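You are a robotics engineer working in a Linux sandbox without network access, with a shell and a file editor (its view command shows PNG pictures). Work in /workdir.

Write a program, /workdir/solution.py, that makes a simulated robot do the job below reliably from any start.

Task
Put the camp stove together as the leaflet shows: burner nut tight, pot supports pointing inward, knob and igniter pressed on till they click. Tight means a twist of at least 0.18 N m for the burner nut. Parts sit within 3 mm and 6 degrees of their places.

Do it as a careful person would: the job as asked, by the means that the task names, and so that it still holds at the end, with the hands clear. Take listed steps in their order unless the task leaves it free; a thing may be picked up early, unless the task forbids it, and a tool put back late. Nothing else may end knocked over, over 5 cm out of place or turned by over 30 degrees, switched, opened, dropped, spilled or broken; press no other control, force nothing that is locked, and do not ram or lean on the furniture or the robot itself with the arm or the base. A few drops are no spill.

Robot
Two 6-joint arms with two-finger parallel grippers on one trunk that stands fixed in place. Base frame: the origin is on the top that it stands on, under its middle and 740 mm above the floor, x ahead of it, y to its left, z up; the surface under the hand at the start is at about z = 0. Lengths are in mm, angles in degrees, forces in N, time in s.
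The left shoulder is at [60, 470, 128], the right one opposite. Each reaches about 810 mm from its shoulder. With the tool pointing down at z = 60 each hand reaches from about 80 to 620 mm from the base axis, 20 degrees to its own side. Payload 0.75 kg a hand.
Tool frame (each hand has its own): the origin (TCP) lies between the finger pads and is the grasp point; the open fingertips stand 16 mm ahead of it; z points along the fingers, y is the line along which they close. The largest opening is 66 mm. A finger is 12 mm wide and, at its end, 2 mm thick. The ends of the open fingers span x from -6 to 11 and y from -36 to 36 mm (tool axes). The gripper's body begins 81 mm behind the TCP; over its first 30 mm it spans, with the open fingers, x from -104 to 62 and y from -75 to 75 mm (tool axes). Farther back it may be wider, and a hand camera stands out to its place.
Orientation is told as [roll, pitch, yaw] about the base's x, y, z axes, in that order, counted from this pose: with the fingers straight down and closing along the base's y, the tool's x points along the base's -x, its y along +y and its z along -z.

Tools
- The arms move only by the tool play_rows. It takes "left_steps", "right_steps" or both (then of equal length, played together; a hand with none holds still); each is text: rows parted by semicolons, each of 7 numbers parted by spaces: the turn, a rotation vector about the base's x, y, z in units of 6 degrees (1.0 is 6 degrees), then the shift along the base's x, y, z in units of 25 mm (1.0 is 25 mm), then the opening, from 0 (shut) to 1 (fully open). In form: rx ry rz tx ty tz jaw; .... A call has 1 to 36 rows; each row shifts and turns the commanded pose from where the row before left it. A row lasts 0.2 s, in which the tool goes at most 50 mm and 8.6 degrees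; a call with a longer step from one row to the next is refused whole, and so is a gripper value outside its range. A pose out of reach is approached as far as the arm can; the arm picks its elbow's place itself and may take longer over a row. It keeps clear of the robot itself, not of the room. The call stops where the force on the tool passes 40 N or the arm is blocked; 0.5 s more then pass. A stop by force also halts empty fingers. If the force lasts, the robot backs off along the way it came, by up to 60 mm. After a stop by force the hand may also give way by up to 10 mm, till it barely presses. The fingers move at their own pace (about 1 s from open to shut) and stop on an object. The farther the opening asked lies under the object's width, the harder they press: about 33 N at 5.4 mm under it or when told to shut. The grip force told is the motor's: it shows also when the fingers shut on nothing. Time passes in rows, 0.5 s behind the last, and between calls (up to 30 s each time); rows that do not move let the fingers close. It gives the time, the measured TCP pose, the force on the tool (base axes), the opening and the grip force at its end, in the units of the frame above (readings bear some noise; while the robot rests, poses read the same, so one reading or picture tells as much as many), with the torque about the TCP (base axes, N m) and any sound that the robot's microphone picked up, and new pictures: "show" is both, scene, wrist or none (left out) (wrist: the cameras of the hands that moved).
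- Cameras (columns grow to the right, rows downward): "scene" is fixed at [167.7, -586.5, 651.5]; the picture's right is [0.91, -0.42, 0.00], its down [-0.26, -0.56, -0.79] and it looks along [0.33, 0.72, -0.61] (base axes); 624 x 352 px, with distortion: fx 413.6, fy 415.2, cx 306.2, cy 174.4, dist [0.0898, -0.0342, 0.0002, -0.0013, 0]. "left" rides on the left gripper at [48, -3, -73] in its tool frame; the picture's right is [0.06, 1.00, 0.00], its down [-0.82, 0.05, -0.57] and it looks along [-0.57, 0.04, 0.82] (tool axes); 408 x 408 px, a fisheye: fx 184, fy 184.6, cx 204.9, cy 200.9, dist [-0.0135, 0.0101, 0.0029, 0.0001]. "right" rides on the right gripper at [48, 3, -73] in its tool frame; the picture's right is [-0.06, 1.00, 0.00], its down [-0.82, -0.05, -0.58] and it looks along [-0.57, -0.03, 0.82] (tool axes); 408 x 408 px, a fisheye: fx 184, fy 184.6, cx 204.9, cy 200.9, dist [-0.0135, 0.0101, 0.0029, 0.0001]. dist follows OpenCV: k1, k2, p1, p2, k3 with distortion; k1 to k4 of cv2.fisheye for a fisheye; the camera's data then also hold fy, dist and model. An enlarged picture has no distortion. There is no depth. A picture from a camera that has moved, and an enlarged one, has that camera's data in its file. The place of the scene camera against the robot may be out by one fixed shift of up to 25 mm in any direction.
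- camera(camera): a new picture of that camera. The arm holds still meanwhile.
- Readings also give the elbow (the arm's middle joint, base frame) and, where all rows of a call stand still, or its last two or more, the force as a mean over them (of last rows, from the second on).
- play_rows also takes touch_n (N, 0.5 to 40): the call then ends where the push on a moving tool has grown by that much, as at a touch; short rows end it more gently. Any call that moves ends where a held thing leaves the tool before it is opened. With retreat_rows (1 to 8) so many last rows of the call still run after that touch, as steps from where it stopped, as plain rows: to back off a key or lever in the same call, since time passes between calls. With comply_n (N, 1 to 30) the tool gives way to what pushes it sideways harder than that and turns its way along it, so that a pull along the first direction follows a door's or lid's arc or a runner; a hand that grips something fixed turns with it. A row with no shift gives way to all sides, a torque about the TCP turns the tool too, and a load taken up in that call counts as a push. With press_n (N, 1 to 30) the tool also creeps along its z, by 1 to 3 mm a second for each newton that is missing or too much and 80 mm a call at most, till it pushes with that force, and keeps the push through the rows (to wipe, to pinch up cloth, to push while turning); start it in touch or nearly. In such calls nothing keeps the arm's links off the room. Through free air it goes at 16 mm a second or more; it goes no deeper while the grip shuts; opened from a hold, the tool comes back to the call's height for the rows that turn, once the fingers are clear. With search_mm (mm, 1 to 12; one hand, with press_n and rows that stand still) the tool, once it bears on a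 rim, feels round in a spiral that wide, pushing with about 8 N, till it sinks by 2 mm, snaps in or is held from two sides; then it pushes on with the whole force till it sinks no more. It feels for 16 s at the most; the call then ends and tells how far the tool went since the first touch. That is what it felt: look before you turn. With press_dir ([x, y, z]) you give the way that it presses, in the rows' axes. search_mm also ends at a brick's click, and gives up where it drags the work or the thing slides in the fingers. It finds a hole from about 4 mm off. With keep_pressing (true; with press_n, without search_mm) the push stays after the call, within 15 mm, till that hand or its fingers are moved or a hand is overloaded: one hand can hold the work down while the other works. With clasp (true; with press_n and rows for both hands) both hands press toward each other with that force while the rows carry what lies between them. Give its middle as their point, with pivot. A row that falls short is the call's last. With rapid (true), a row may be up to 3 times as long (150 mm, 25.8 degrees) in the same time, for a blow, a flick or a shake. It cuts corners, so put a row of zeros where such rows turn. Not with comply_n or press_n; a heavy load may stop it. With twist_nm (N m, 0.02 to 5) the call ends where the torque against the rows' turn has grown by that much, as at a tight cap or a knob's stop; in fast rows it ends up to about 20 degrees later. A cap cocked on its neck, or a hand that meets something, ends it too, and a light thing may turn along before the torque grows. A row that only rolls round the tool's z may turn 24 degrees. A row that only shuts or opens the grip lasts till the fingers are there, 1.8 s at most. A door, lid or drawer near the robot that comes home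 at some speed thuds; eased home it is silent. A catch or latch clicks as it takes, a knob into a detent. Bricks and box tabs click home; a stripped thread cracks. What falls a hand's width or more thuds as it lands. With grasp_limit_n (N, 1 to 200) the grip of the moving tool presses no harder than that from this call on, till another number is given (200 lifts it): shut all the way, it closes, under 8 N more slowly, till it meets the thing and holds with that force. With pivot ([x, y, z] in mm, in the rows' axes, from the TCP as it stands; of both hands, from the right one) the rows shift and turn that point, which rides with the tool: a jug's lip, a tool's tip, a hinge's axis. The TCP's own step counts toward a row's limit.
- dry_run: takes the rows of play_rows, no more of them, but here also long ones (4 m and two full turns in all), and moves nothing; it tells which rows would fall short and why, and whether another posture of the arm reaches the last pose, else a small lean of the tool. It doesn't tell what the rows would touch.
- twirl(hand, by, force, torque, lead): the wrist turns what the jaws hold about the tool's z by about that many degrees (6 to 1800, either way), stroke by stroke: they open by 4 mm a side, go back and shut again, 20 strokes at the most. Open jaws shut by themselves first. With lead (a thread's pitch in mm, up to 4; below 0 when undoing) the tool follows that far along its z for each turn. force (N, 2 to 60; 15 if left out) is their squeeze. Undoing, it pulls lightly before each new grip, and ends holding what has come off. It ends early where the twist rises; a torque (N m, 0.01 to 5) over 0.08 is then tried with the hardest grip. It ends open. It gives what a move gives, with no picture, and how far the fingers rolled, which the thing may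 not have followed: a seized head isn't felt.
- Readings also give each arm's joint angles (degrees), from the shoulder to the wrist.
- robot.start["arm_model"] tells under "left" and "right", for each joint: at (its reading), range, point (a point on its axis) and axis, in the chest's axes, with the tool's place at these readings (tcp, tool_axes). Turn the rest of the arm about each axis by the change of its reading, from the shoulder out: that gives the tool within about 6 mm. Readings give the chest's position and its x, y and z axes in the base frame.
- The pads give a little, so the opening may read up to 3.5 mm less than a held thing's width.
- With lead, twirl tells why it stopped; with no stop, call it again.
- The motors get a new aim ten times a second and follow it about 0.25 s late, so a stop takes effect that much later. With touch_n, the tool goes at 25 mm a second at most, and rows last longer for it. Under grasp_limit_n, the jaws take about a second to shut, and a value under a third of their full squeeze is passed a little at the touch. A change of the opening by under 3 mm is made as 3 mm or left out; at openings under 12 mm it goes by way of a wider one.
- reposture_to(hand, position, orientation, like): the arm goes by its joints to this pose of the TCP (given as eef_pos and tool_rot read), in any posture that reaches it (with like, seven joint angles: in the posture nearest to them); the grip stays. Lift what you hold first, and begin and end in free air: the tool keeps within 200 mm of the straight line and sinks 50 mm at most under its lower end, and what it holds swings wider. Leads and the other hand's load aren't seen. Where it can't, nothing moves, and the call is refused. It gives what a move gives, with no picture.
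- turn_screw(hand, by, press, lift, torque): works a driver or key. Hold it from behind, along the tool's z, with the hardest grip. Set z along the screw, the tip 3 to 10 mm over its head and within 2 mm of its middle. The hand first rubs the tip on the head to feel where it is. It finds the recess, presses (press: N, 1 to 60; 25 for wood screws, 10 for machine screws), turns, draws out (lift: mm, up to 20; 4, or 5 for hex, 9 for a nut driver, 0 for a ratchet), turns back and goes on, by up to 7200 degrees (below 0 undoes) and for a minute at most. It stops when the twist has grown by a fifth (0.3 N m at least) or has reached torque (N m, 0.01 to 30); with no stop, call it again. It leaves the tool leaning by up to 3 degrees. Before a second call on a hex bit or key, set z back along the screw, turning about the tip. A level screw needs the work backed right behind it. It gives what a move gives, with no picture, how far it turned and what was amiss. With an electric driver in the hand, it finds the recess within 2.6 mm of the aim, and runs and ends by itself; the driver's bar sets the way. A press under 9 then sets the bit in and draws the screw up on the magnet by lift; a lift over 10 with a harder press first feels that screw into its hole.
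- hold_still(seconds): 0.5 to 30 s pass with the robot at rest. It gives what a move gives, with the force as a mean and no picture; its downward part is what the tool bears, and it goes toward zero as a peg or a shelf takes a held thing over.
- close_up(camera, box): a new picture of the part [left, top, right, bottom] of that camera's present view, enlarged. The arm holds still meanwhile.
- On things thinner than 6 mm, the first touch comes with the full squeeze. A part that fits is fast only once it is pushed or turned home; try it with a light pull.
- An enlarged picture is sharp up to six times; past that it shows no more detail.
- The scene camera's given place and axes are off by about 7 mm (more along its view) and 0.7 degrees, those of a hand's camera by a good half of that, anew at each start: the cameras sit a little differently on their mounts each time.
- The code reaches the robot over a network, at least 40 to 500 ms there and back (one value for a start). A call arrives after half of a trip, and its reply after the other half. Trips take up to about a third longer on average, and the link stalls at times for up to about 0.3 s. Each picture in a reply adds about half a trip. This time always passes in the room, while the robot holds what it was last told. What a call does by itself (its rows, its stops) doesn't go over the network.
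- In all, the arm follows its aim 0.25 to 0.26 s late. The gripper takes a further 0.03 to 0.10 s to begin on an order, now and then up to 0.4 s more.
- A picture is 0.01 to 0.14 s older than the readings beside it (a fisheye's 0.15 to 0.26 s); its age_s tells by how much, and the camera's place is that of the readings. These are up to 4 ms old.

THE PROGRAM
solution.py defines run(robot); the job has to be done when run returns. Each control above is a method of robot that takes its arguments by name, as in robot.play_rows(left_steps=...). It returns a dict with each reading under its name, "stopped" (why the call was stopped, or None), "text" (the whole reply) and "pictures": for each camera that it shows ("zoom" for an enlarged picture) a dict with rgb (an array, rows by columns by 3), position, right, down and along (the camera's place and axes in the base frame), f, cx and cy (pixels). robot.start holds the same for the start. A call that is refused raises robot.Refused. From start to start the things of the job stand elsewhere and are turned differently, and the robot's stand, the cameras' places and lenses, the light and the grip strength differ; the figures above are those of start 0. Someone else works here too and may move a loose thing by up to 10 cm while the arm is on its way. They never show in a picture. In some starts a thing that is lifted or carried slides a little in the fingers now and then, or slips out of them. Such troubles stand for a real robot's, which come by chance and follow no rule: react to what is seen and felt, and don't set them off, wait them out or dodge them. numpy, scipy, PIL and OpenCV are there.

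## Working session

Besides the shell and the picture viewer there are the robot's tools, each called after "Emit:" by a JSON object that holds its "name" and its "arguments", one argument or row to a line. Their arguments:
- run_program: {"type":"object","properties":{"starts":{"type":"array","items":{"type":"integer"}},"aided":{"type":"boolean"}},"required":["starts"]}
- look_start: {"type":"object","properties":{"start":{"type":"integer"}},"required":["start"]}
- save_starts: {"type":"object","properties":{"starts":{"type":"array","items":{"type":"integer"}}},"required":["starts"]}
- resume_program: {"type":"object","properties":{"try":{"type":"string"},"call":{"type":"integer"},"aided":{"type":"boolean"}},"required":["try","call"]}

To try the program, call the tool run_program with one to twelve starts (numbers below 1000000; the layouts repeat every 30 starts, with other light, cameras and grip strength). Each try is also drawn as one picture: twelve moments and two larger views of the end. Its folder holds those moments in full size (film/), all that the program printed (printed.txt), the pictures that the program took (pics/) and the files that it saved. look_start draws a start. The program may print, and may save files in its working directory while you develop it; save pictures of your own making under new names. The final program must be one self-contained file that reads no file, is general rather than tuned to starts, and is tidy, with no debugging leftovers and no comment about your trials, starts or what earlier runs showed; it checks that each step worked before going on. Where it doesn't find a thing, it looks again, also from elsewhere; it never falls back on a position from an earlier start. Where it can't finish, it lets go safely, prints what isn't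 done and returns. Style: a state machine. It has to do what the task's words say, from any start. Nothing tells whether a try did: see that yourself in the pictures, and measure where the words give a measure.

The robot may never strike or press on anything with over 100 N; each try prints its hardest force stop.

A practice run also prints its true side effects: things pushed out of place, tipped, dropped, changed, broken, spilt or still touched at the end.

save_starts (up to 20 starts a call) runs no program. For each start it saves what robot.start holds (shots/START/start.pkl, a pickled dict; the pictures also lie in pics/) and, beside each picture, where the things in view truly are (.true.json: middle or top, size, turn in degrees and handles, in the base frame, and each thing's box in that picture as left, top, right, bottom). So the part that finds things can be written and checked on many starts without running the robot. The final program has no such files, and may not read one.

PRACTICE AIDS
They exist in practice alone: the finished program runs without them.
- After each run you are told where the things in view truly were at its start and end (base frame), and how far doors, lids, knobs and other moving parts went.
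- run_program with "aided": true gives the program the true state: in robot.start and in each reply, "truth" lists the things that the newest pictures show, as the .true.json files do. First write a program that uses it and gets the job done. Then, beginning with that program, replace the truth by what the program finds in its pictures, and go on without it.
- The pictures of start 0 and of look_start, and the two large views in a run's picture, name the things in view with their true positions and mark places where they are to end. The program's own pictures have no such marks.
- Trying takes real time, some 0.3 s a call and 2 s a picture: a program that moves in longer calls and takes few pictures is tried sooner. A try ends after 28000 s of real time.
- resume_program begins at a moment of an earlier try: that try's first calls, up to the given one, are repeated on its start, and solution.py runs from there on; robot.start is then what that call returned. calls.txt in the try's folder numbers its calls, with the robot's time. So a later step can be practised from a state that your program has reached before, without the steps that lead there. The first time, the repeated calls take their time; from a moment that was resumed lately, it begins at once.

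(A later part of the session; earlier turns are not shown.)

View /workdir/t/m.png

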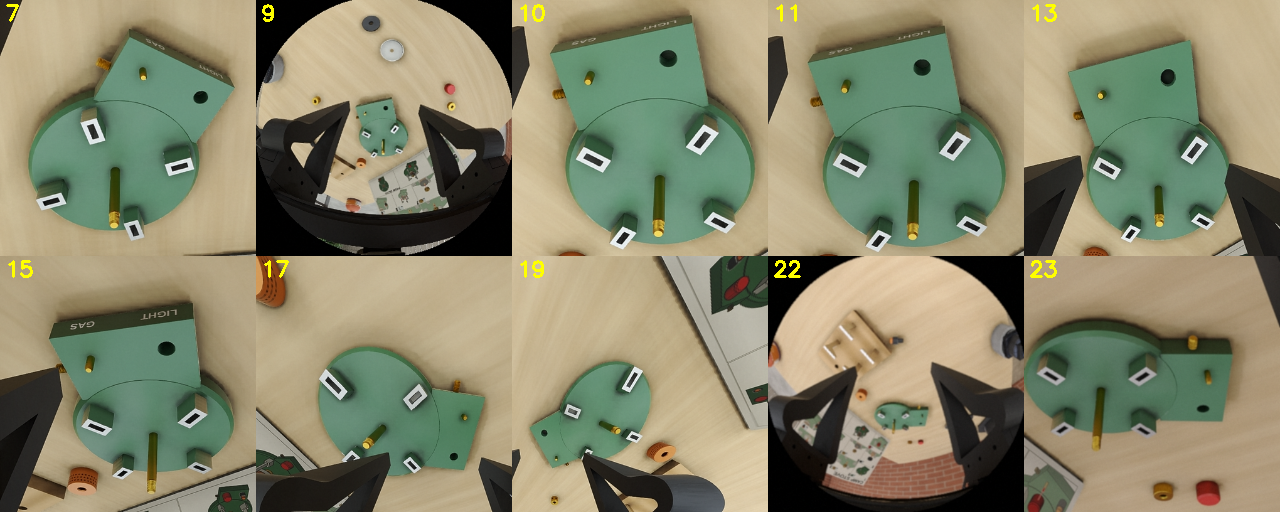

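```bash
cd /workdir && wc -l src/* dev/* && cat src/10_geometry.py src/20_shapes.py
```

```text
   135 src/10_geometry.py
   309 src/20_shapes.py
   261 src/30_vision.py
   255 src/40_arm.py
   209 src/50_scene.py
   360 src/60_planner.py
   391 src/70_job.py
    21 dev/e1.py
    25 dev/e2.py
    62 dev/e3.py
    45 dev/e4.py
    48 dev/e5.py
    52 dev/e6.py
    22 dev/e7.py
    11 dev/e8.py
   114 dev/hooks.py
    20 dev/snapshot.py
    50 dev/x1.py
  2390 total
"""Puts a camp stove together with two arms, guided by the hand cameras.

Lengths are in mm and angles in degrees. A pose is a 4 x 4 matrix in the robot's
base frame unless its name says otherwise.
"""
from dataclasses import dataclass, replace
from enum import Enum, IntEnum, auto
from functools import cache, cached_property
from itertools import pairwise

import cv2
import numpy as np
from scipy.ndimage import map_coordinates
from scipy.optimize import least_squares
from scipy.spatial.transform import Rotation


class Trouble(Exception):
    """A step did not work out."""


# ---------------------------------------------------------------- geometry

def shift(x=0.0, y=0.0, z=0.0):
    pose = np.eye(4)
    pose[:3, 3] = x, y, z
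    return pose


def about_y(angle):
    c, s = np.cos(np.radians(angle)), np.sin(np.radians(angle))
    return np.array([[c, 0, s, 0], [0, 1, 0, 0], [-s, 0, c, 0], [0, 0, 0, 1]])


def about_z(angle):
    c, s = np.cos(np.radians(angle)), np.sin(np.radians(angle))
    return np.array([[c, -s, 0, 0], [s, c, 0, 0], [0, 0, 1, 0], [0, 0, 0, 1]])


def from_vector(vector):
    """The pose of a rotation vector and a shift, given as six numbers."""
    pose = shift(*vector[3:])
    pose[:3, :3] = Rotation.from_rotvec(np.radians(vector[:3])).as_matrix()
    return pose


def to_vector(pose):
    return np.r_[np.degrees(Rotation.from_matrix(pose[:3, :3]).as_rotvec()), pose[:3, 3]]


def inverse(pose):
    result = np.eye(4)
    result[:3, :3] = pose[:3, :3].T
    result[:3, 3] = -pose[:3, :3].T @ pose[:3, 3]
    return result


def carry(pose, points):
    """Points of the pose's own frame, told in the frame that the pose is given in."""
    return np.asarray(points, float) @ pose[:3, :3].T + pose[:3, 3]


def origin(pose):
    return pose[:3, 3]


def length(vectors):
    return np.linalg.norm(vectors, axis=-1)


def unit(vectors):
    return vectors / np.maximum(length(vectors), 1e-9)[..., None]


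def bearing(vector):
    return np.degrees(np.arctan2(vector[1], vector[0]))


def wrap(angle):
    return (angle + 180) % 360 - 180


def lean(pose):
    """How far the pose's z axis is from upright."""
    return np.degrees(np.arccos(np.clip(pose[2, 2], -1, 1)))


def angle_between(poses, pose):
    """How far each of the poses is turned against one pose."""
    return np.degrees(np.arccos(np.clip(((poses[..., :3, :3] * pose[:3, :3]).sum((-1, -2)) - 1) / 2, -1, 1)))


def turned_about(point, rotation, pose):
    """The pose, turned by a rotation vector about a point."""
    return from_vector(np.r_[rotation, point]) @ shift(*-np.asarray(point)) @ pose


def standing(x, y, yaw=0.0, z=0.0):
    return shift(x, y, z) @ about_z(yaw)


def pointing_down(yaw, tilt=0.0):
    """A tool whose camera looks toward yaw and whose fingers are raised that way by tilt."""
    return about_z(yaw) @ about_y(180 - tilt)


# -------------------------------------------------------------- kinematics

UPPER_ARM, ELBOW_SET, FOREARM, HAND = 300.0, 60.0, 300.0, 200.0
# Narrower than the joints' ranges: a stretched arm or a straight wrist moves badly.
JOINT_LOW = np.array([-170.0, -95.0, 33.0, -150.0, 12.0, -172.0])
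JOINT_HIGH = np.array([170.0, 68.0, 160.0, 150.0, 121.0, 172.0])


def forward(shoulder, q):
    return (shift(*shoulder) @ about_z(q[0]) @ about_y(q[1]) @ shift(ELBOW_SET, 0, UPPER_ARM)
            @ about_y(q[2]) @ shift(z=FOREARM)
            @ about_z(q[3]) @ about_y(q[4]) @ about_z(q[5]) @ shift(z=HAND))


def backward(shoulder, poses):
    """The joint angles of one or many tool poses, elbow up; the arm is straight if it is too far."""
    x, y, z = np.moveaxis(poses[..., :3, 3] - HAND * poses[..., :3, 2] - shoulder, -1, 0)
    upper, kink = np.hypot(UPPER_ARM, ELBOW_SET), np.arctan2(ELBOW_SET, UPPER_ARM)
    bend = np.arccos(np.clip((x * x + y * y + z * z - upper ** 2 - FOREARM ** 2) / (2 * upper * FOREARM), -1, 1))
    turn = np.arctan2(y, x)
    rise = np.arctan2(np.hypot(x, y), z) - np.arctan2(FOREARM * np.sin(bend), upper + FOREARM * np.cos(bend))
    side = np.stack([-np.sin(turn), np.cos(turn), 0 * turn], -1)
    along = np.stack([np.cos(turn) * np.sin(rise + bend), np.sin(turn) * np.sin(rise + bend), np.cos(rise + bend)], -1)
    hand = np.stack([np.cross(side, along), side, along], -2) @ poses[..., :3, :3]
    return np.degrees(np.stack([turn, rise - kink, bend + kink, np.arctan2(hand[..., 1, 2], hand[..., 0, 2]),
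                                np.arccos(np.clip(hand[..., 2, 2], -1, 1)),
                                np.arctan2(hand[..., 2, 1], -hand[..., 2, 0])], -1))


# ------------------------------------------------------------ solids and edges

@dataclass(frozen=True)
class Solid:
    """A box between two corners in its pose's frame, or the upright cylinder within that box."""
    low: np.ndarray
    high: np.ndarray
    round: bool
    pose: np.ndarray

    def moved(self, pose):
        return replace(self, pose=pose @ self.pose)

    def distance(self, points):
        points = carry(inverse(self.pose), points)
        gaps = np.maximum(self.low - points, points - self.high)
        if self.round:
            gaps = np.stack([length(points[..., :2]) - self.high[0], gaps[..., 2]], -1)
        return length(np.maximum(gaps, 0)) + np.minimum(gaps.max(-1), 0)

    def hides(self, points, eye, margin):
        """Which points the solid, grown by the margin, hides from the eye."""
        points, eye = carry(inverse(self.pose), points), carry(inverse(self.pose), eye)
        ray = np.where(np.abs(eye - points) < 1e-6, 1e-6, eye - points)
        enter, leave = np.sort([(self.low - margin - points) / ray, (self.high + margin - points) / ray], axis=0)
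        enter, leave = np.maximum(enter.max(1), 0), np.minimum(leave.min(1), 1)
        if not self.round:
            return enter < leave
        nearest = np.clip(-(points * ray)[:, :2].sum(1) / (ray[:, :2] ** 2).sum(1), enter, leave)
        return (enter < leave) & (length((points + nearest[:, None] * ray)[:, :2]) < self.high[0] + margin)


def box(low, high):
    return Solid(np.array(low, float), np.array(high, float), False, np.eye(4))


def cylinder(radius, low, high, x=0.0, y=0.0):
    return Solid(np.array([-radius, -radius, low]), np.array([radius, radius, high]), True, shift(x, y))


def footprint(solids, height):
    """Gives a function that tells how far points of the table lie outside the solids' cut at this height."""
    return lambda points: np.min([solid.distance(points + (0, 0, height)) for solid in solids], axis=0)


def unhidden(points, eye, solids, margin):
    seen = np.ones(len(points), bool)
    for solid in solids:
        seen &= ~solid.hides(points, eye, margin)
    return seen


# What an edge's inner side has more of than its outer side, as red, green, blue.
ANY, WHITER, GREENER = np.zeros(3), np.array([0.4, 0.4, 0.8]), np.array([-1.2, 1.0, 0.2])
DARKER, YELLOWER, BLUER = np.full(3, -0.6), np.array([0.9, 0.4, 0]), np.array([-0.8, 0, 1.3])


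def edge_line(start, end, count, inward=(0, 0, 0), contrast=ANY):
    """Edge samples, one to a row: place, direction, inner side and contrast."""
    start, end = np.array(start, float), np.array(end, float)
    along = 0.1 + 0.8 * (np.arange(count) + 0.5) / count
    return np.c_[start + along[:, None] * (end - start),
                 np.tile(np.r_[unit(end - start), unit(np.array(inward, float)), contrast], (count, 1))]


def edge_arc(centre, radius, count, contrast=ANY, first=0.0, last=360.0):
    angle = np.radians(np.linspace(first, last, count, endpoint=False))
    out = np.c_[np.cos(angle), np.sin(angle), 0 * angle]
    return np.c_[centre + radius * out, np.cross([0, 0, 1], out), -out, np.tile(contrast, (count, 1))]


def edge_rectangle(half_x, half_y, counts, contrast):
    edges = []
    for s in (1, -1):
        edges.append(edge_line((-half_x, s * half_y, 0), (half_x, s * half_y, 0), counts[0], (0, -s, 0), contrast))
        edges.append(edge_line((s * half_x, -half_y, 0), (s * half_x, half_y, 0), counts[1], (-s, 0, 0), contrast))
    return np.vstack(edges)


def carry_edges(pose, edges):
    turn = pose[:3, :3].T
    return np.c_[carry(pose, edges[:, :3]), edges[:, 3:6] @ turn, edges[:, 6:9] @ turn, edges[:, 9:]]


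# ---------------------------------------------------------------- the hand

# The fingertips' middle and end in the tool frame, and the widest opening.
TIP_X, TIP_Z, OPENING = 3.5, 16.0, 66.0
FINGERTIPS = shift(TIP_X, 0, TIP_Z)


def finger_corners(width, side):
    """A finger's outline as its camera sees it, from its back over the tip to its far edge."""
    corners = np.array([(8.76, 10.8, -4), (4.97, 1.38, TIP_Z), (4.97, -0.07, TIP_Z),
                        (-4.96, -0.07, TIP_Z), (-12, 1.87, -4)])
    return (corners + (TIP_X, width / 2, 0)) * (1, side, 1)


def finger_edges(width):
    edges = []
    for side in (1, -1):
        back, outer, near, far, flank = finger_corners(width, side)
        edges += [edge_line(back, outer, 12, (0, 0, -1), DARKER), edge_line(outer, near, 2, (0, 0, -1), DARKER),
                  edge_line(near, far, 12, (0, side, 0), DARKER), edge_line(far, flank, 12, (0, side, 0), DARKER)]
    return np.vstack(edges)


def behind_fingers(points, eye, width, margin=0.012):
    """Which points, given in the tool frame, lie in line with a finger as seen from the eye."""
    rays = unit(points - eye)
    hidden = np.zeros(len(points), bool)
    for side in (1, -1):
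        corners = finger_corners(width, side) - eye
        normals = unit(np.cross(corners[:-1], corners[1:]))
        normals *= np.sign(normals @ (corners[0] + corners[-1]))[:, None]
        hidden |= (rays @ normals.T > -margin).all(-1)
    return hidden


@cache
def hand_balls(width):
    """Balls that cover the hand at an opening: their middles in the tool frame, and their radii."""
    balls = []
    for back in (0, 5, 10, 16, 23, 31, 40, 50, 61):
        balls += [(x, side * (width / 2 + out), TIP_Z - back, 0.6 + 0.09 * back)
                  for x in np.linspace(-1.5 - 0.385 * back, 8.5 + 0.35 * back, 3)
                  for out in (0, min(2 + 0.46 * back, 26)) for side in (1, -1)]
    balls += [(x, y, z, 8) for x, z in ((-18, -68), (2, -68), (22, -68), (-18, -95), (22, -95))
              for y in np.linspace(-74, 74, 11)]
    balls += [(x, y, z, 6) for x in (44, 62) for y in (-8, 8) for z in (-70, -91)]
    balls += [(x, y, z, 8) for x in np.linspace(-33, -111, 6) for y in (-21, 0, 21) for z in (-92, -133)]
    balls += [(0, 0, z, 45) for z in (-130, -165, -200)]
    balls = np.array(balls)
    return balls[:, :3], balls[:, 3]


def opening_for(shape):
    return min(OPENING, shape.width + 17)


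@dataclass(frozen=True, eq=False)
class Grip:
    """A way to hold a thing."""
    held: np.ndarray    # the thing's pose in the tool frame
    tilt: float         # between the fingers and the thing's axis
    cost: float


def grip_down_to(height, tilt, yaw=0.0, cost=0.0, x=TIP_X):
    """The grip whose fingertips reach down to this height, with the thing's z axis at the tool's x."""
    inset = 5.0
    height += inset * (abs(np.cos(np.radians(tilt))) + abs(np.sin(np.radians(tilt))))
    return Grip(inverse(shift(z=height) @ pointing_down(yaw, tilt) @ shift(-x, 0, inset - TIP_Z)), tilt, cost)


# --------------------------------------------------------------- the things

class Colour(IntEnum):
    WOOD = 0
    DARK = 1
    GREY = 2
    BRASS = 3
    COPPER = 4
    RED = 5
    GREEN = 6
    HIDDEN = 7


ANY_SPIN = np.array([about_z(angle) for angle in range(0, 360, 10)])
TILTS = {0: 0.0, 10: 0.15, 20: 0.4, 30: 0.9, 40: 1.8, -15: 0.8}     # and what each costs


class Turned:
    """A round part. Its frame has the origin at the middle of its foot and z along its axis."""
    spins = ANY_SPIN

    def __init__(self, name, cylinders, circles, paint, bite, tilts=TILTS):
        """Takes its cylinders (radius, from z, to z), the circles that show as edges (radius, z), the
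        colours that show on circles (colour, radius, z), and how far below its top the fingertips reach."""
        self.name, self.cylinders, self.circles, self.paint, self.bite = name, cylinders, circles, paint, bite
        self.solids = [cylinder(*sizes) for sizes in cylinders]
        self.radius = max(radius for radius, _, _ in cylinders)
        self.height = max(high for _, _, high in cylinders)
        self.width = 2 * self.radius
        self.colour = paint[0][0]
        self.grips = [grip_down_to(self.height - bite, tilt, cost=cost) for tilt, cost in tilts.items()]
        self.landmarks = np.vstack([edge_arc((0, 0, z), self.radius, 8)[:, :3] for z in (0, self.height)])
        # How it rests on the table: a slim part on its side, another on its foot.
        self.lying = self.height > self.width
        self.rest = shift(z=self.radius) @ about_y(90) @ shift(z=-self.height / 2) if self.lying else np.eye(4)

    def edges(self, eye):
        """The edges that are seen from the eye, in the thing's frame."""
        edges = [edge_arc((0, 0, z), radius, int(14 + 2 * radius)) for radius, z in self.circles]
        for radius, low, high in self.cylinders:
            spread = np.degrees(np.arccos(min(1.0, radius / max(length(eye[:2]), 1e-6))))
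            if spread > 30:
                for side in (1, -1):
                    x, y, _ = carry(about_z(bearing(eye) + side * spread), (radius, 0, 0))
                    edges.append(edge_line((x, y, low), (x, y, high), int(2 + (high - low) / 2.5)))
        edges = np.vstack(edges)
        return edges[unhidden(edges[:, :3], eye, self.solids, -0.15)]


class Support:
    """A pot support. Its frame has the origin under its leg and its arm along -x."""
    name, width, bite, lying = "pot support", 5.0, 16.0, False
    spins = np.eye(4)[None]
    solids = [box((-7, -2.5, 0), (7, 2.5, 72)), box((-30, -2.5, 58), (10, 2.5, 72))]
    landmarks = np.array([(7, 0, 0), (-7, 0, 0), (10, 0, 74), (-30, 0, 74)], float)
    # The camera sees the foot only from the side without the arm.
    grips = [grip_down_to(58, 0, 180), grip_down_to(58, 15, 180, 1.5), grip_down_to(58, -15, 180, 2.0),
             grip_down_to(58, 0, 0, 4.0), grip_down_to(58, 15, 0, 4.5)]

    def edges(self, eye):
        ridge = [(10 - 4 * k, 74 - 1.5 * (k % 2)) for k in range(11)]
        edges = [edge_line((x, -2.5, z), (x, 2.5, z), 2) for x, z in ridge[1:-1]]
        edges += [edge_line((x, -2.5, z), (x, 2.5, z), 6, (-x, 0, 0), BLUER) for x, z in (ridge[0], ridge[-1])]
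        edges.append(edge_line((7, -2.5, 0), (7, 2.5, 0), 8))
        for y in (2.5, -2.5):
            edges += [edge_line((a[0], y, a[1]), (b[0], y, b[1]), 3, (0, -y, 0), BLUER)
                      for a, b in zip(ridge, ridge[1:])]
            edges += [edge_line((7, y, 0), (7, y, 50), 20), edge_line((10, y, 66), (10, y, 74), 4)]
        edges = np.vstack(edges)
        return edges[unhidden(edges[:, :3], eye, self.solids, -0.3)]


class Stove:
    """The stove's base. Its frame has the origin under the burner post and the control tab along -y."""
    name, width, bite, lying = "stove base", 9.0, 25.0, False
    spins = ANY_SPIN
    radius, top, tab_side, tab_end, post_top = 80.0, 20.5, 52.0, 126.0, 85.0
    stem, hole = (28.0, -104.0, 34.0), (-30.0, -104.0, 20.5)
    sockets = [about_z(45 + 90 * k) @ shift(60, 0, 39) for k in range(4)]
    solids = ([cylinder(radius, 0, top), box((-tab_side, -tab_end, 0), (tab_side, 0, top)),
               cylinder(4.5, top, post_top), cylinder(3, top, stem[2], *stem[:2])]
              + [box((-12, -7, -18), (12, 7, 0)).moved(socket) for socket in sockets])
    landmarks = np.vstack([edge_arc((0, 0, top), radius, 16)[:, :3],
                           [(x, -y, 20) for x in (-52, 0, 52, 64) for y in (90, 126)]])
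    grips = [grip_down_to(height, tilt, cost=cost + extra)
             for height, extra in ((60, 0), (77, 2)) for tilt, cost in TILTS.items()]

    def edges(self, eye):
        side, end, top = self.tab_side, self.tab_end, self.top
        rim = np.vstack([edge_arc((0, 0, 16.8), self.radius, 50, GREENER, -45, 225),
                         edge_line((-side, -end, top), (side, -end, top), 18, (0, 1, 0), GREENER)]
                        + [edge_line((x, -66, top), (x, -end, top), 12, (-x, 0, 0), GREENER) for x in (side, -side)])
        wall_seen = (unit(eye - rim[:, :3]) * rim[:, 6:9]).sum(1) < 0
        rim[wall_seen, 9:] = -0.8 * DARKER
        socket = np.vstack([edge_rectangle(12, 7, (7, 4), WHITER), edge_rectangle(7.35, 2.8, (5, 2), -WHITER)])
        return np.vstack([rim, edge_arc(self.hole, 6.1, 14, DARKER), edge_arc(self.stem, 2.05, 6, YELLOWER),
                          edge_arc((0, 0, self.post_top), 3.05, 8, YELLOWER)]
                         + [carry_edges(place, socket) for place in self.sockets])


class Block:
    """The wooden block that the supports stand in. Its frame has the origin under their middle."""
    name = "wooden block"
    solids = [box((-75, -57.5, 0), (75, 122.5, 20))]
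    slots = [standing(x, y, 0 if x > 0 else 180, 6) for x in (44, -44) for y in (32.5, -32.5)]
    hole = (0, 92, 20)


class Leaflet:
    """The leaflet's stand. Its frame has the origin under the middle of its front edge and x to its back."""
    name = "leaflet"
    solids = [box((0, -210, -9), (193, 210, 4)), box((-4, -215, 0), (30, 215, 310)).moved(about_y(30))]


COLLAR = Turned("air collar", [(12, 0, 18)], [(11.65, 18), (6.17, 18), (12, 0.2)], [(Colour.BRASS, 9, 18)], 13)
GUARD = Turned("wind guard", [(29, 0, 13)], [(29, 13), (27.4, 13), (29, 0)], [(Colour.GREY, 18, 13)], 10)
HEAD = Turned("burner head", [(19, 0, 23)], [(18.7, 23), (6.2, 23), (19, 0.2)], [(Colour.COPPER, 13, 23)], 10)
DISC = Turned("flame disc", [(23, 0, 9)], [(22.75, 9), (6.17, 9), (23, 0.2)], [(Colour.DARK, 15, 9)], 7.5)
NUT = Turned("burner nut", [(13, 0, 12)], [(12.65, 12), (5.55, 12), (13, 0.2)], [(Colour.BRASS, 9, 12)], 10)
KNOB = Turned("gas knob", [(15, 0, 17), (13, 17, 19)], [(13, 19), (15, 17), (15, 0)], [(Colour.RED, 9, 19)], 15)
IGNITER = Turned("igniter", [(6, 1.5, 14), (10, 14, 27), (6.5, 27, 33)],
                 [(4.5, 0), (6, 1.5), (10, 14), (10, 27), (6.5, 33)],
                 [(Colour.DARK, 10, 20), (Colour.DARK, 6, 6), (Colour.COPPER, 6.5, 30.5)], 16.5,
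                 {**TILTS, -45: 0.0, -40: 0.3, -90: 0.0, 90: 0.0, -70: 0.4, 110: 0.4, -110: 0.8, 70: 0.8, 130: 1.5})
SUPPORT, STOVE, BLOCK, LEAFLET = Support(), Stove(), Block(), Leaflet()
TWIST_GRIP = grip_down_to(3.8, 0, x=0.0)    # holds the nut on the wrist's axis

TABLE = box((-70, -900, -50), (900, 900, 0))
ROBOT = [cylinder(50, 0, 55), cylinder(33, 55, 105), cylinder(22, 105, 600, -8),
         cylinder(105, 0, 25, 55, 470), cylinder(105, 0, 25, 55, -470),
         cylinder(70, 25, 170, 60, 470), cylinder(70, 25, 170, 60, -470)]


@dataclass(frozen=True, eq=False)
class Seat:
    """Where a part belongs."""
    pose: np.ndarray    # in the stove's frame
    entry: float        # how far above it the part first meets the stove
    perch: float = 0.0  # how far above it the part rests till it is screwed or clicked home


def post_seat(height, perch=0.0):
    return Seat(shift(z=height), STOVE.post_top - height, perch)


SOCKET_SEATS = [Seat(socket @ shift(z=-15), 15) for socket in STOVE.sockets]

# The leaflet's steps: each part and the seats that it may take.
STEPS = ([(COLLAR, [post_seat(22)]), (GUARD, [post_seat(40)]), (HEAD, [post_seat(43)]), (DISC, [post_seat(66)]),
          (NUT, [post_seat(75, 6.4)])] + 4 * [(SUPPORT, SOCKET_SEATS)]
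         + [(IGNITER, [Seat(shift(*STOVE.hole[:2], 6.5), 14, 1.5)]),
            (KNOB, [Seat(shift(*STOVE.stem[:2], 21), 13, 1.0)])])
```

```bash
cd /workdir && cat src/30_vision.py
```

```text
# ------------------------------------------------------------------ vision

TABLE_COLOUR = np.array([1.0, 0.9, 0.75], np.float32)
# Each Colour against the table's, in logarithms: brightness, red over green, blue over green.
TINTS = np.array([(-0.08, 0.01, -0.03), (-0.78, -0.10, 0.20), (-0.03, -0.08, 0.13), (-0.08, 0.05, -0.50),
                  (-0.30, 0.26, -0.39), (-0.65, 0.64, 0.09), (-0.22, -0.37, 0.0)], np.float32)
CELL = 2.0  # of the maps in which things are sought


def camera_pose(picture):
    pose = shift(*picture["position"])
    axes = np.array([picture["right"], picture["down"], picture["along"]], float).T
    pose[:3, :3] = Rotation.from_matrix(axes).as_matrix()
    return pose


def lens_pixels(picture, points):
    """Where points of the camera's frame show in a picture."""
    centre = np.array([picture["cx"], picture["cy"]])
    if picture.get("model") != "fisheye":
        return centre + picture["f"] * points[..., :2] / np.maximum(points[..., 2:], 1e-3)
    off = np.maximum(length(points[..., :2]), 1e-9)
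    angle = np.arctan2(off, points[..., 2])
    bent = angle * np.polyval(np.r_[picture["dist"][::-1], 1], angle ** 2)
    return centre + points[..., :2] * (bent / off)[..., None] * (picture["f"], picture["fy"])


def wood_colour(rgb):
    """The table's colour in a picture, or None if too little of it shows."""
    pixels = cv2.blur(rgb.astype(np.float32), (3, 3))[::3, ::3].reshape(-1, 3) + 1
    red, green, blue = pixels.T
    wood = (red > 70) & (red < 252) & (np.abs(green / red - 0.9) < 0.08) & (np.abs(blue / red - 0.76) < 0.12)
    return np.median(pixels[wood], axis=0) if wood.mean() > 0.12 else None


def classify(colours):
    """The Colour nearest to each of these balanced colours."""
    red, green, blue = np.moveaxis(np.log((colours + 0.03) / (TABLE_COLOUR + 0.03)), -1, 0)
    tints = np.stack([green, red - green, blue - green], -1)
    return length((tints[..., None, :] - TINTS) * np.float32([0.35, 1.0, 0.8])).argmin(-1)


def map_cells(xs, ys, height):
    x, y = np.meshgrid(xs, ys, indexing="ij")
    return np.stack([x, y, np.full(x.shape, height)], -1)


def best_place(cells, inner, outer, outline, reach, yaws):
    """Lays an outline over a map at each place and yaw; gives the best score and that pose.

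    outline(points) tells how far points lie outside the thing, which is no wider than reach
    about its origin. The score is the mean of inner within it plus the mean of outer round it.
    """
    span = CELL * np.arange(-int(reach / CELL) - 8, int(reach / CELL) + 9)
    best = -np.inf, None
    for yaw in yaws:
        gap = outline(carry(about_z(-yaw), map_cells(span, span, 0.0)))
        within, around = (gap < 0).astype(np.float32), ((gap > 4) & (gap < 14)).astype(np.float32)
        scores = (cv2.filter2D(inner, -1, within / within.sum(), borderType=cv2.BORDER_CONSTANT)
                  + cv2.filter2D(outer, -1, around / around.sum(), borderType=cv2.BORDER_CONSTANT))
        if scores.max() > best[0]:
            best = scores.max(), standing(*cells.reshape(-1, 3)[scores.argmax(), :2], yaw)
    return best


@dataclass
class Match:
    """A shape laid over a picture."""
    pose: np.ndarray
    share: float        # of its visible edge samples, those that were found
    found: int
    spread: np.ndarray  # covariance of the pose, in its own frame


class View:
    """A hand camera's picture, balanced on the table's colour, with the camera's true place."""

    def __init__(self, picture, arm):
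        self.picture = picture
        self.joints = backward(arm.shoulder, camera_pose(picture) @ inverse(arm.told_mount))
        self.arm = arm
        self.width = arm.width
        self.colour = picture["rgb"].astype(np.float32) * (TABLE_COLOUR / arm.wood)
        self.smooth = cv2.GaussianBlur(self.colour, (0, 0), 0.8)
        self.size = np.array(self.colour.shape[1::-1])

    @property
    def tool(self):
        return self.arm.pose_at(self.joints)

    @property
    def camera(self):
        return self.tool @ self.arm.mount

    def eye_in(self, pose):
        return carry(inverse(pose), origin(self.camera))

    def pixels(self, pose, points):
        return lens_pixels(self.picture, carry(inverse(self.camera) @ pose, points))

    def shows(self, pose, points, blockers):
        """Which points of a thing are in the picture and behind neither a finger nor a blocker."""
        pixels = self.pixels(pose, points)
        return (((pixels > 3) & (pixels < self.size - 4)).all(-1)
                & ~behind_fingers(carry(inverse(self.tool) @ pose, points), origin(self.arm.mount), self.width)
                & unhidden(carry(pose, points), origin(self.camera), blockers, 1.0))

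    def colours_at(self, pose, points):
        x, y = np.clip(np.rint(self.pixels(pose, points)), 0, self.size - 1).astype(int).T
        return self.smooth[y, x]

    # Seeking things in a wide picture

    @cached_property
    def labels(self):
        """The Colour of each pixel; the hand and the picture's rim count as hidden."""
        labels = classify(self.colour)
        y, x = np.indices(labels.shape)
        labels[(np.hypot(x - self.picture["cx"], y - self.picture["cy"]) > 185) | (y > 330)] = Colour.HIDDEN
        for side in (1, -1):
            tip = self.pixels(self.tool, finger_corners(self.width, side)[2])
            out, down = side * (x - tip[0]), y - tip[1]
            labels[(out > 0.25 * down - 7) & (down > 0.2 * out - 7)] = Colour.HIDDEN
        return labels

    def labels_at(self, points):
        x, y = np.moveaxis(np.clip(np.rint(self.pixels(np.eye(4), points)), 0, self.size - 1).astype(int), -1, 0)
        return self.labels[y, x]

    def seek(self, colour, height, outline, reach, yaws=(0,), known=()):
        """Seeks an outline of this colour at this height, apart from the known solids; see best_place."""
        x, y, _ = origin(self.camera)
        cells = map_cells(np.arange(x - 200, x + 380, CELL), np.arange(y - 300, y + 300, CELL), height)
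        labels = self.labels_at(cells)
        coloured = np.flatnonzero(labels == colour)
        free = unhidden(cells.reshape(-1, 3)[coloured], origin(self.camera), known, 5.0)
        labels.flat[coloured[~free]] = Colour.HIDDEN
        gains = np.full(len(Colour), 0.3, np.float32)
        gains[[Colour.WOOD, Colour.HIDDEN, colour]] = -0.3, -0.5, 1.0
        return best_place(cells, gains[labels], -(labels == colour).astype(np.float32), outline, reach, yaws)

    # Fitting a shape's edges

    def _normals(self, pose, edges):
        """The samples' pixels, and the directions across their edges toward the inner side."""
        here, ahead, inner = self.pixels(pose, edges[:, :3] + 0.1 * np.stack([0 * edges[:, :3], edges[:, 3:6],
                                                                              edges[:, 6:9]]))
        normals = unit(ahead - here)[:, ::-1] * (-1, 1)
        return here, normals * np.where(((inner - here) * normals).sum(1) < 0, -1, 1)[:, None]

    @staticmethod
    def _strength(step, contrast):
        return np.where(contrast.any(-1), (step * contrast).sum(-1), length(step))

    def _candidates(self, pose, edges, reach, turns):
        """The few poses within reach (along the pose's axes) at which the edges fit roughly."""
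        middle = edges[:, :3].mean(0)
        eye = self.eye_in(pose)
        distance = length(eye - middle)
        sight = unit(eye - middle)
        across = unit(np.cross(sight, (0.1, 0.2, 1.0)))
        axes = np.array([across, np.cross(sight, across), sight])
        pixel = 1 / length(np.diff(self.pixels(pose, [middle, middle + across]), axis=0))[0]
        blur = np.clip(max(reach) / pixel / 16, 1.5, 4.0)
        step = 1.3 * blur * pixel
        steps = step * np.array([1, 1, min(8.0, 0.7 * distance / length(edges[:, :3] - middle).max())])
        counts = (np.abs(axes) @ reach / steps).astype(int)
        grid = np.stack(np.meshgrid(*[s * np.arange(-n, n + 1) for s, n in zip(steps, counts)]), -1).reshape(-1, 3) @ axes
        grid = grid[(np.abs(grid) <= np.array(reach) + step).all(1)].astype(np.float32)
        soft = cv2.GaussianBlur(self.colour, (0, 0), blur)
        slope_y, slope_x = (np.pad(s * 2.5 * blur, ((1, 1), (1, 1), (0, 0))) for s in np.gradient(soft, axis=(0, 1)))
        few = edges[::1 + len(edges) // 130]
        contrast = few[:, 9:].astype(np.float32)
        found = []
        for turn in turns:
            turned = pose @ turned_about(middle, turn, np.eye(4))
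            normals = self._normals(turned, few)[1].astype(np.float32)
            for some in np.array_split(grid, 1 + len(grid) // 3000):
                pixels = np.rint(self.pixels(turned, few[:, :3] + some[:, None])) + 1
                x, y = np.clip(pixels, 0, self.size + 1).astype(int).transpose(2, 0, 1)
                rise = slope_x[y, x] * normals[:, :1] + slope_y[y, x] * normals[:, 1:]
                score = np.tanh(self._strength(rise, contrast) / 0.3).sum(1)
                found += [(score[i], turned, some[i]) for i in np.argsort(-score)[:12]]
        chosen = []
        for _, turned, move in sorted(found, key=lambda item: -item[0]):
            if len(chosen) < 4 and all(np.abs(axes @ (move - other) / steps).max() > 1.5 for _, other in chosen):
                chosen.append((turned, move))
        return [turned @ shift(*move) for turned, move in chosen], 2 * blur

    def _trace(self, pose, edges, reach):
        """For each sample, the nearest strong edge within reach (pixels) across it."""
        pixels, normals = self._normals(pose, edges)
        offsets = np.arange(-np.ceil(reach) - 1.5, np.ceil(reach) + 1.6, 0.5)
        x, y = (pixels[:, None] + offsets[:, None] * normals[:, None]).transpose(2, 0, 1)
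        profile = np.stack([map_coordinates(self.smooth[..., c], [y, x], order=1, mode="nearest") for c in range(3)], -1)
        strength = self._strength(profile[:, 4:] - profile[:, :-4], edges[:, None, 9:])
        before, peak, after, offsets = strength[:, :-2], strength[:, 1:-1], strength[:, 2:], offsets[3:-3]
        worth = np.where((peak >= before) & (peak > after) & (peak > 0.045), np.sqrt(np.abs(peak)), 0)
        best = (np.arange(len(edges)), (worth * np.exp(-(offsets / reach) ** 2)).argmax(1))
        fine = 0.25 * (before - after)[best] / np.minimum((before - 2 * peak + after)[best], -1e-9)
        ok = worth[best] > 0
        return ok, (pixels + (offsets[best[1]] + np.where(ok, fine, 0))[:, None] * normals)[ok], normals[ok]

    def _refine(self, pose, outline, expected, doubt, reach):
        """Draws the outline onto the picture's edges, held to the expected pose by its doubt."""
        nudges = [from_vector(1e-3 * axis) for axis in np.eye(6)]
        prior = np.diag(1 / np.square(doubt))
        for span in (reach, 0.7 * reach, 0.5 * reach, 2.5, 2.0):
            span = max(span, 2.0)
            edges = outline(pose)
            if len(edges) < 12:
                return None
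            ok, marks, normals = self._trace(pose, edges, span)
            points = edges[ok, :3]
            for _ in range(3):
                moved = np.stack([points] + [carry(nudge, points) for nudge in nudges])
                gaps = ((self.pixels(pose, moved) - marks) * normals).sum(-1)
                jacobian = (gaps[1:] - gaps[0]).T / 1e-3
                weights = 1 / (1 + (gaps[0] / (0.3 * span)) ** 2) / (0.5 * span) ** 2
                information = jacobian.T @ (weights[:, None] * jacobian)
                pull = jacobian.T @ (weights * gaps[0]) + prior @ to_vector(inverse(expected) @ pose)
                pose = pose @ from_vector(-np.linalg.solve(information + prior, pull))
        found = np.exp(-(gaps[0] / 1.3) ** 2).sum()
        return Match(pose, found / len(edges), int(found), np.linalg.inv(information + 1e-4 * np.eye(6)))

    def match(self, expected, edges_from, reach, doubt, turns=((0, 0, 0),), blockers=None):
        """Finds a shape near its expected pose; edges_from(eye) gives its edges in its own frame.

        It is sought within reach along its axes and at these turns (rotation vectors). doubt is how
        far each of its three turns and three shifts may be off. Without blockers, nothing hides it.
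        """
        def outline(pose):
            edges = edges_from(self.eye_in(pose))
            return edges if blockers is None else edges[self.shows(pose, edges[:, :3], blockers)]

        nothing = Match(expected, 0.0, 0, np.eye(6))
        if len(outline(expected)) < 12:
            return nothing
        starts, span = self._candidates(expected, outline(expected), reach, turns)
        matches = [self._refine(start, outline, expected, np.array(doubt, float), span) for start in starts]
        return max(filter(None, matches), key=lambda match: match.share * match.found, default=nothing)

    def match_resting(self, shape, expected, blockers, reach, swivel=0.0, sag=0.5, rise=5.0):
        """Finds a thing that may have slid by reach, swivelled, risen or sunk, and seem tilted by sag."""
        up = expected[2, :3]
        upright = np.abs(up) > 0.7
        turns = np.linspace(-swivel, swivel, 1 + 2 * int(swivel / 3))[:, None] * up
        doubt = np.r_[np.where(upright, swivel + 2, sag), np.where(upright, rise, reach)]
        return self.match(expected, shape.edges, np.where(upright, rise, reach), doubt, turns, blockers)

    def paint_share(self, shape, pose, blockers):
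        """How much of a round part's paint shows in its own colour at this pose."""
        shares = []
        for colour, radius, height in shape.paint:
            points = edge_arc((0, 0, height), radius, 24)[:, :3]
            points = points[self.shows(pose, points, blockers) & unhidden(points, self.eye_in(pose), shape.solids, -0.15)]
            if len(points):
                shares.append(np.mean(classify(self.colours_at(pose, points)) == colour))
        return np.mean(shares) if shares else 0.0
```

```bash
cd /workdir && cat src/40_arm.py
```

```text
# -------------------------------------------------------------------- arms

# How far each joint's command must lead before friction lets the joint move.
STICTION = np.array([0.08, 0.60, 0.27, 0.11, 0.13, 0.09])
STIFFNESS = np.radians([43e3, 265e3, 227e3, 10e3, 37e3, 10.4e3])   # N mm for a degree of lead


class Link:
    """The way to the robot; it keeps the newest readings and counts the clicks that are heard."""

    def __init__(self, robot):
        self.robot = robot
        self.readings = dict(robot.start)
        self.snaps = 0

    def call(self, control, **arguments):
        try:
            reply = getattr(self.robot, control)(**arguments)
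        except self.robot.Refused as refusal:
            raise Trouble(f"{control} was refused: {refusal}") from refusal
        self.readings.update(reply)
        self.snaps += any(line.startswith("heard") and ("snap" in line or "click" in line)
                          for line in reply["text"].splitlines())
        return reply


class Arm:
    """One arm. Its poses are true ones: the readings, put right by what its camera has seen."""

    def __init__(self, link, side):
        self.link, self.side = link, side
        start = link.robot.start
        self.shoulder = np.add(start["arm_model"][side]["point"][1], start["chest position"])
        self.sign = np.sign(self.shoulder[1])
        self.lens = start["pictures"][side]
        self.told_mount = inverse(self._read_pose()) @ camera_pose(self.lens)
        self.fingers_mount = self.mount = self.told_mount
        self.offsets = np.zeros(6)
        self.aim = self.joints
        self.jaw = OPENING
        self.wood = np.array([195.0, 175.0, 146.0], np.float32)
        self.balance(self.lens)

    def _read_pose(self):
        pose = shift(*self.link.readings[self.side + "_eef_pos"])
        pose[:3, :3] = Rotation.from_euler("xyz", self.link.readings[self.side + "_tool_rot"], degrees=True).as_matrix()
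        return pose @ about_y(180)

    @property
    def joints(self):
        return backward(self.shoulder, self._read_pose())

    @property
    def width(self):
        return self.link.readings[self.side + "_width"]

    @property
    def twist(self):
        """The torque with which the hand turns what it holds clockwise."""
        return -np.dot(self.link.readings[self.side + "_wrist_torque"], self.pose[:3, 2])

    @property
    def pose(self):
        return self.pose_at(self.joints)

    def pose_at(self, joints):
        return forward(self.shoulder, joints + self.offsets)

    def joints_for(self, poses):
        return backward(self.shoulder, poses) - self.offsets

    def slack(self, poses):
        """How far the joint nearest to its limit is from it at each pose; below 0 it is out of reach."""
        joints = self.joints_for(poses)
        return np.minimum(joints - JOINT_LOW, JOINT_HIGH - joints).min(-1)

    def azimuth(self, point):
        return bearing(np.asarray(point)[:2] - self.shoulder[:2])

    # Moving

    def _rows(self, aims):
        """The rows that take the command through these joint angles, cut to the allowed size."""
        rows, last = [], self.aim
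        for aim in aims:
            a, b = forward(self.shoulder, last), forward(self.shoulder, aim)
            most = 8.0 if (aim - last)[:5].any() else 22.0
            pieces = 1 + int(max(angle_between(a, b) / most, length(origin(b) - origin(a)) / 45))
            for k in range(1, pieces + 1):
                b = forward(self.shoulder, last + (aim - last) * k / pieces)
                numbers = np.r_[to_vector(b @ inverse(a))[:3] / 6, (origin(b) - origin(a)) / 25, self.jaw / OPENING]
                rows.append(" ".join(f"{number:.4f}" for number in numbers))
                a = b
            last = aim
        return rows

    def command(self, aims, **options):
        """Plays commanded joint angles and gives the reply."""
        rows = self._rows(aims)
        self.aim = np.array(aims[-1])
        for first in range(0, len(rows), 36):
            reply = self.link.call("play_rows", **{self.side + "_steps": ";".join(rows[first:first + 36])}, **options)
            if reply["stopped"] or "out of reach" in reply["text"]:
                self.aim = self.joints
                break
        return reply

    def follow(self, path, rest=1, touching=False, **options):
        """Moves through joint angles, each joint's command leading by its friction."""
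        before = self.joints
        lead = np.clip(self.aim - before, -STICTION, STICTION)
        aims, last = [], before
        for k, joints in enumerate(path):
            ahead = path[min(k + 1, len(path) - 1)] - last
            lead = np.where(np.abs(ahead) > 0.04, np.sign(ahead) * STICTION, lead)
            aims.append(joints + lead)
            last = joints
        reply = self.command(aims + aims[-1:] * rest, **options)
        if not touching:
            if reply["stopped"] or "out of reach" in reply["text"]:
                raise Trouble(f"the {self.side} arm was held up ({reply['stopped'] or 'out of reach'})")
            now = self.joints
            moved = (now - before) * np.sign(lead) > 0.12
            self.aim = now + np.where(moved, np.sign(lead) * STICTION, np.clip(self.aim - now, -STICTION, STICTION))
        return reply

    def line(self, start, end, step):
        """Joint angles along the straight way between two poses, easing in and out."""
        turn, move = to_vector(end @ inverse(start))[:3], origin(end) - origin(start)
        count = 1 + int(1.3 * max(length(move) / step, length(turn) / 6))
        share = np.arange(1, count + 1) / count
        share = 0.4 * share + 0.6 * share ** 2 * (3 - 2 * share)
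        return [self.joints_for(shift(*s * move) @ turned_about(origin(start), s * turn, start)) for s in share]

    def swing(self, start, end):
        """Joint angles along the joints' own straight way between two poses."""
        first, last = self.joints_for(start), self.joints_for(end)
        count = 1 + int(max(np.abs(last - first).max() / 7, length(origin(end) - origin(start)) / 32))
        return [first + (last - first) * k / count for k in range(1, count + 1)]

    def glide(self, pose, step=15.0, **options):
        return self.follow(self.line(self.pose, pose, step), **options)

    def settle(self, pose, point=FINGERTIPS, across=0.6, height=1.2, tries=4):
        """Corrects the hand till a point of it is where it would be at the pose; tells if it is."""
        for attempt in range(tries + 1):
            miss = origin(self.pose @ point) - origin(pose @ point)
            if length(miss[:2]) < across and abs(miss[2]) < height:
                return True
            if attempt < tries:
                self.follow([self.joints_for(pose)], rest=2)
        return False

    def strain(self, joints, point, force):
        """The lead that makes the joints push with this force (a vector) at a point of the tool."""
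        places = np.array([origin(self.pose_at(joints + nudge) @ point) for nudge in 1e-3 * np.eye(6)])
        rates = (places - origin(self.pose_at(joints) @ point)) / 1e-3
        return np.degrees(rates @ force) / STIFFNESS

    def press(self, pose, point, force, rows=6):
        """Moves toward the pose while a downward push at a point of the tool grows to this force."""
        start, joints = self.aim, self.joints_for(pose)
        strain = self.strain(joints, point, (0, 0, -force))
        end = joints + strain + np.clip(3 * strain, -STICTION, STICTION)
        return self.command([start + (end - start) * min(1, k / rows) for k in range(1, rows + 3)])

    def feel_in(self, force, width):
        """Lets the robot feel round for the hole under what it holds, and push that down it."""
        self.link.call("play_rows", **{self.side + "_steps": ";".join(self._rows([self.aim] * 3))},
                       press_n=force, search_mm=width, press_dir=[0, 0, -1])
        self.aim = self.joints

    def roll(self, angle, step=8.0, **options):
        """Turns the wrist alone, to this commanded angle."""
        start, count = self.aim, 1 + int(abs(angle - self.aim[5]) / step)
        return self.command([np.r_[start[:5], start[5] + (angle - start[5]) * min(1, k / count)]
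                             for k in range(1, count + 3)], **options)

    def relax(self):
        self.command([self.joints] * 2)

    def set_jaw(self, width):
        self.jaw = float(np.clip(width, 0, OPENING))
        self.command([self.aim] * 2)

    # Seeing

    def balance(self, picture):
        wood = wood_colour(picture["rgb"])
        if wood is not None:
            self.wood = wood

    def look(self):
        picture = self.link.call("camera", camera=self.side)["pictures"][self.side]
        self.balance(picture)
        return View(picture, self)

    def look_at(self, points, margin=0.0):
        """An enlarged picture that takes in these points and a margin round them."""
        local = carry(inverse(self.pose @ self.mount), np.atleast_2d(points))
        pixels = lens_pixels(self.lens, local)
        extra = self.lens["f"] * np.arctan(margin / length(local))[:, None]
        low, high = (pixels - extra).min(0), (pixels + extra).max(0)
        middle, half = (low + high) / 2, np.maximum((high - low) / 2, 22)
        margins = np.where(half < 45, 15, 45)   # a wide picture is stretched too much near the rim
        low, high = np.clip(middle - half, margins, 320), np.clip(middle + half, 88, 408 - margins)
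        reply = self.link.call("close_up", camera=self.side, box=[int(v) for v in np.r_[low, high]])
        return View(reply["pictures"]["zoom"], self)

    def find_fingers(self):
        """Finds where the camera really sits, from how the open fingers show in it."""
        edges = carry_edges(inverse(FINGERTIPS), finger_edges(self.width))
        view = self.look_at(carry(self.pose @ FINGERTIPS, edges[:, :3]), 12)
        expected = view.tool @ FINGERTIPS
        match = view.match(expected, lambda eye: edges, (14, 12, 14), (0.3, 0.3, 0.3, 8, 8, 8))
        if match.share < 0.6:
            raise Trouble(f"the {self.side} camera does not make out its fingers")
        self.fingers_mount = self.mount = FINGERTIPS @ inverse(match.pose) @ view.camera


class Calibration:
    """Works out the arms' joint offsets from the poses in which their cameras saw the stove."""
    DOUBT = np.r_[[1.8] * 6, [0.25] * 3, 0.7, 0.7, 0.3]
    LOOSENESS = np.diag(np.square([0.15, 0.15, 0.15, 0.7, 0.7, 0.7]))

    def __init__(self, arms, stove):
        self.arms = arms
        self.errors = np.zeros((len(arms), 12))     # of each arm's joints and camera mount
        self.place = np.r_[origin(stove)[:2], bearing(stove[:3, 0])]
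        self.sightings = []

    def _mount(self, index, errors):
        return FINGERTIPS @ from_vector(errors[6:]) @ inverse(FINGERTIPS) @ self.arms[index].fingers_mount

    def _misfits(self, unknowns):
        errors, stove = unknowns[:-3].reshape(self.errors.shape), standing(*unknowns[-3:])
        mounts = [self._mount(index, row) for index, row in enumerate(errors)]
        parts = [(errors / self.DOUBT).ravel()]
        for index, joints, camera_in_stove, weight in self.sightings:
            camera = forward(self.arms[index].shoulder, joints + errors[index, :6]) @ mounts[index]
            parts.append(weight @ to_vector(camera_in_stove @ inverse(camera) @ stove))
        return np.concatenate(parts)

    def add(self, view, match):
        """Takes in a sighting of the stove and gives how far it is from the best fit."""
        weight = np.linalg.inv(np.linalg.cholesky(match.spread + self.LOOSENESS))
        self.sightings.append((self.arms.index(view.arm), view.joints, inverse(match.pose) @ view.camera, weight))
        fit = least_squares(self._misfits, np.r_[self.errors.ravel(), self.place], loss="soft_l1", f_scale=2.0,
                            xtol=1e-5, ftol=1e-4)
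        self.errors, self.place = fit.x[:-3].reshape(self.errors.shape), fit.x[-3:]
        for index, arm in enumerate(self.arms):
            arm.offsets, arm.mount = self.errors[index, :6], self._mount(index, self.errors[index])
        return length(fit.fun[-6:])
```

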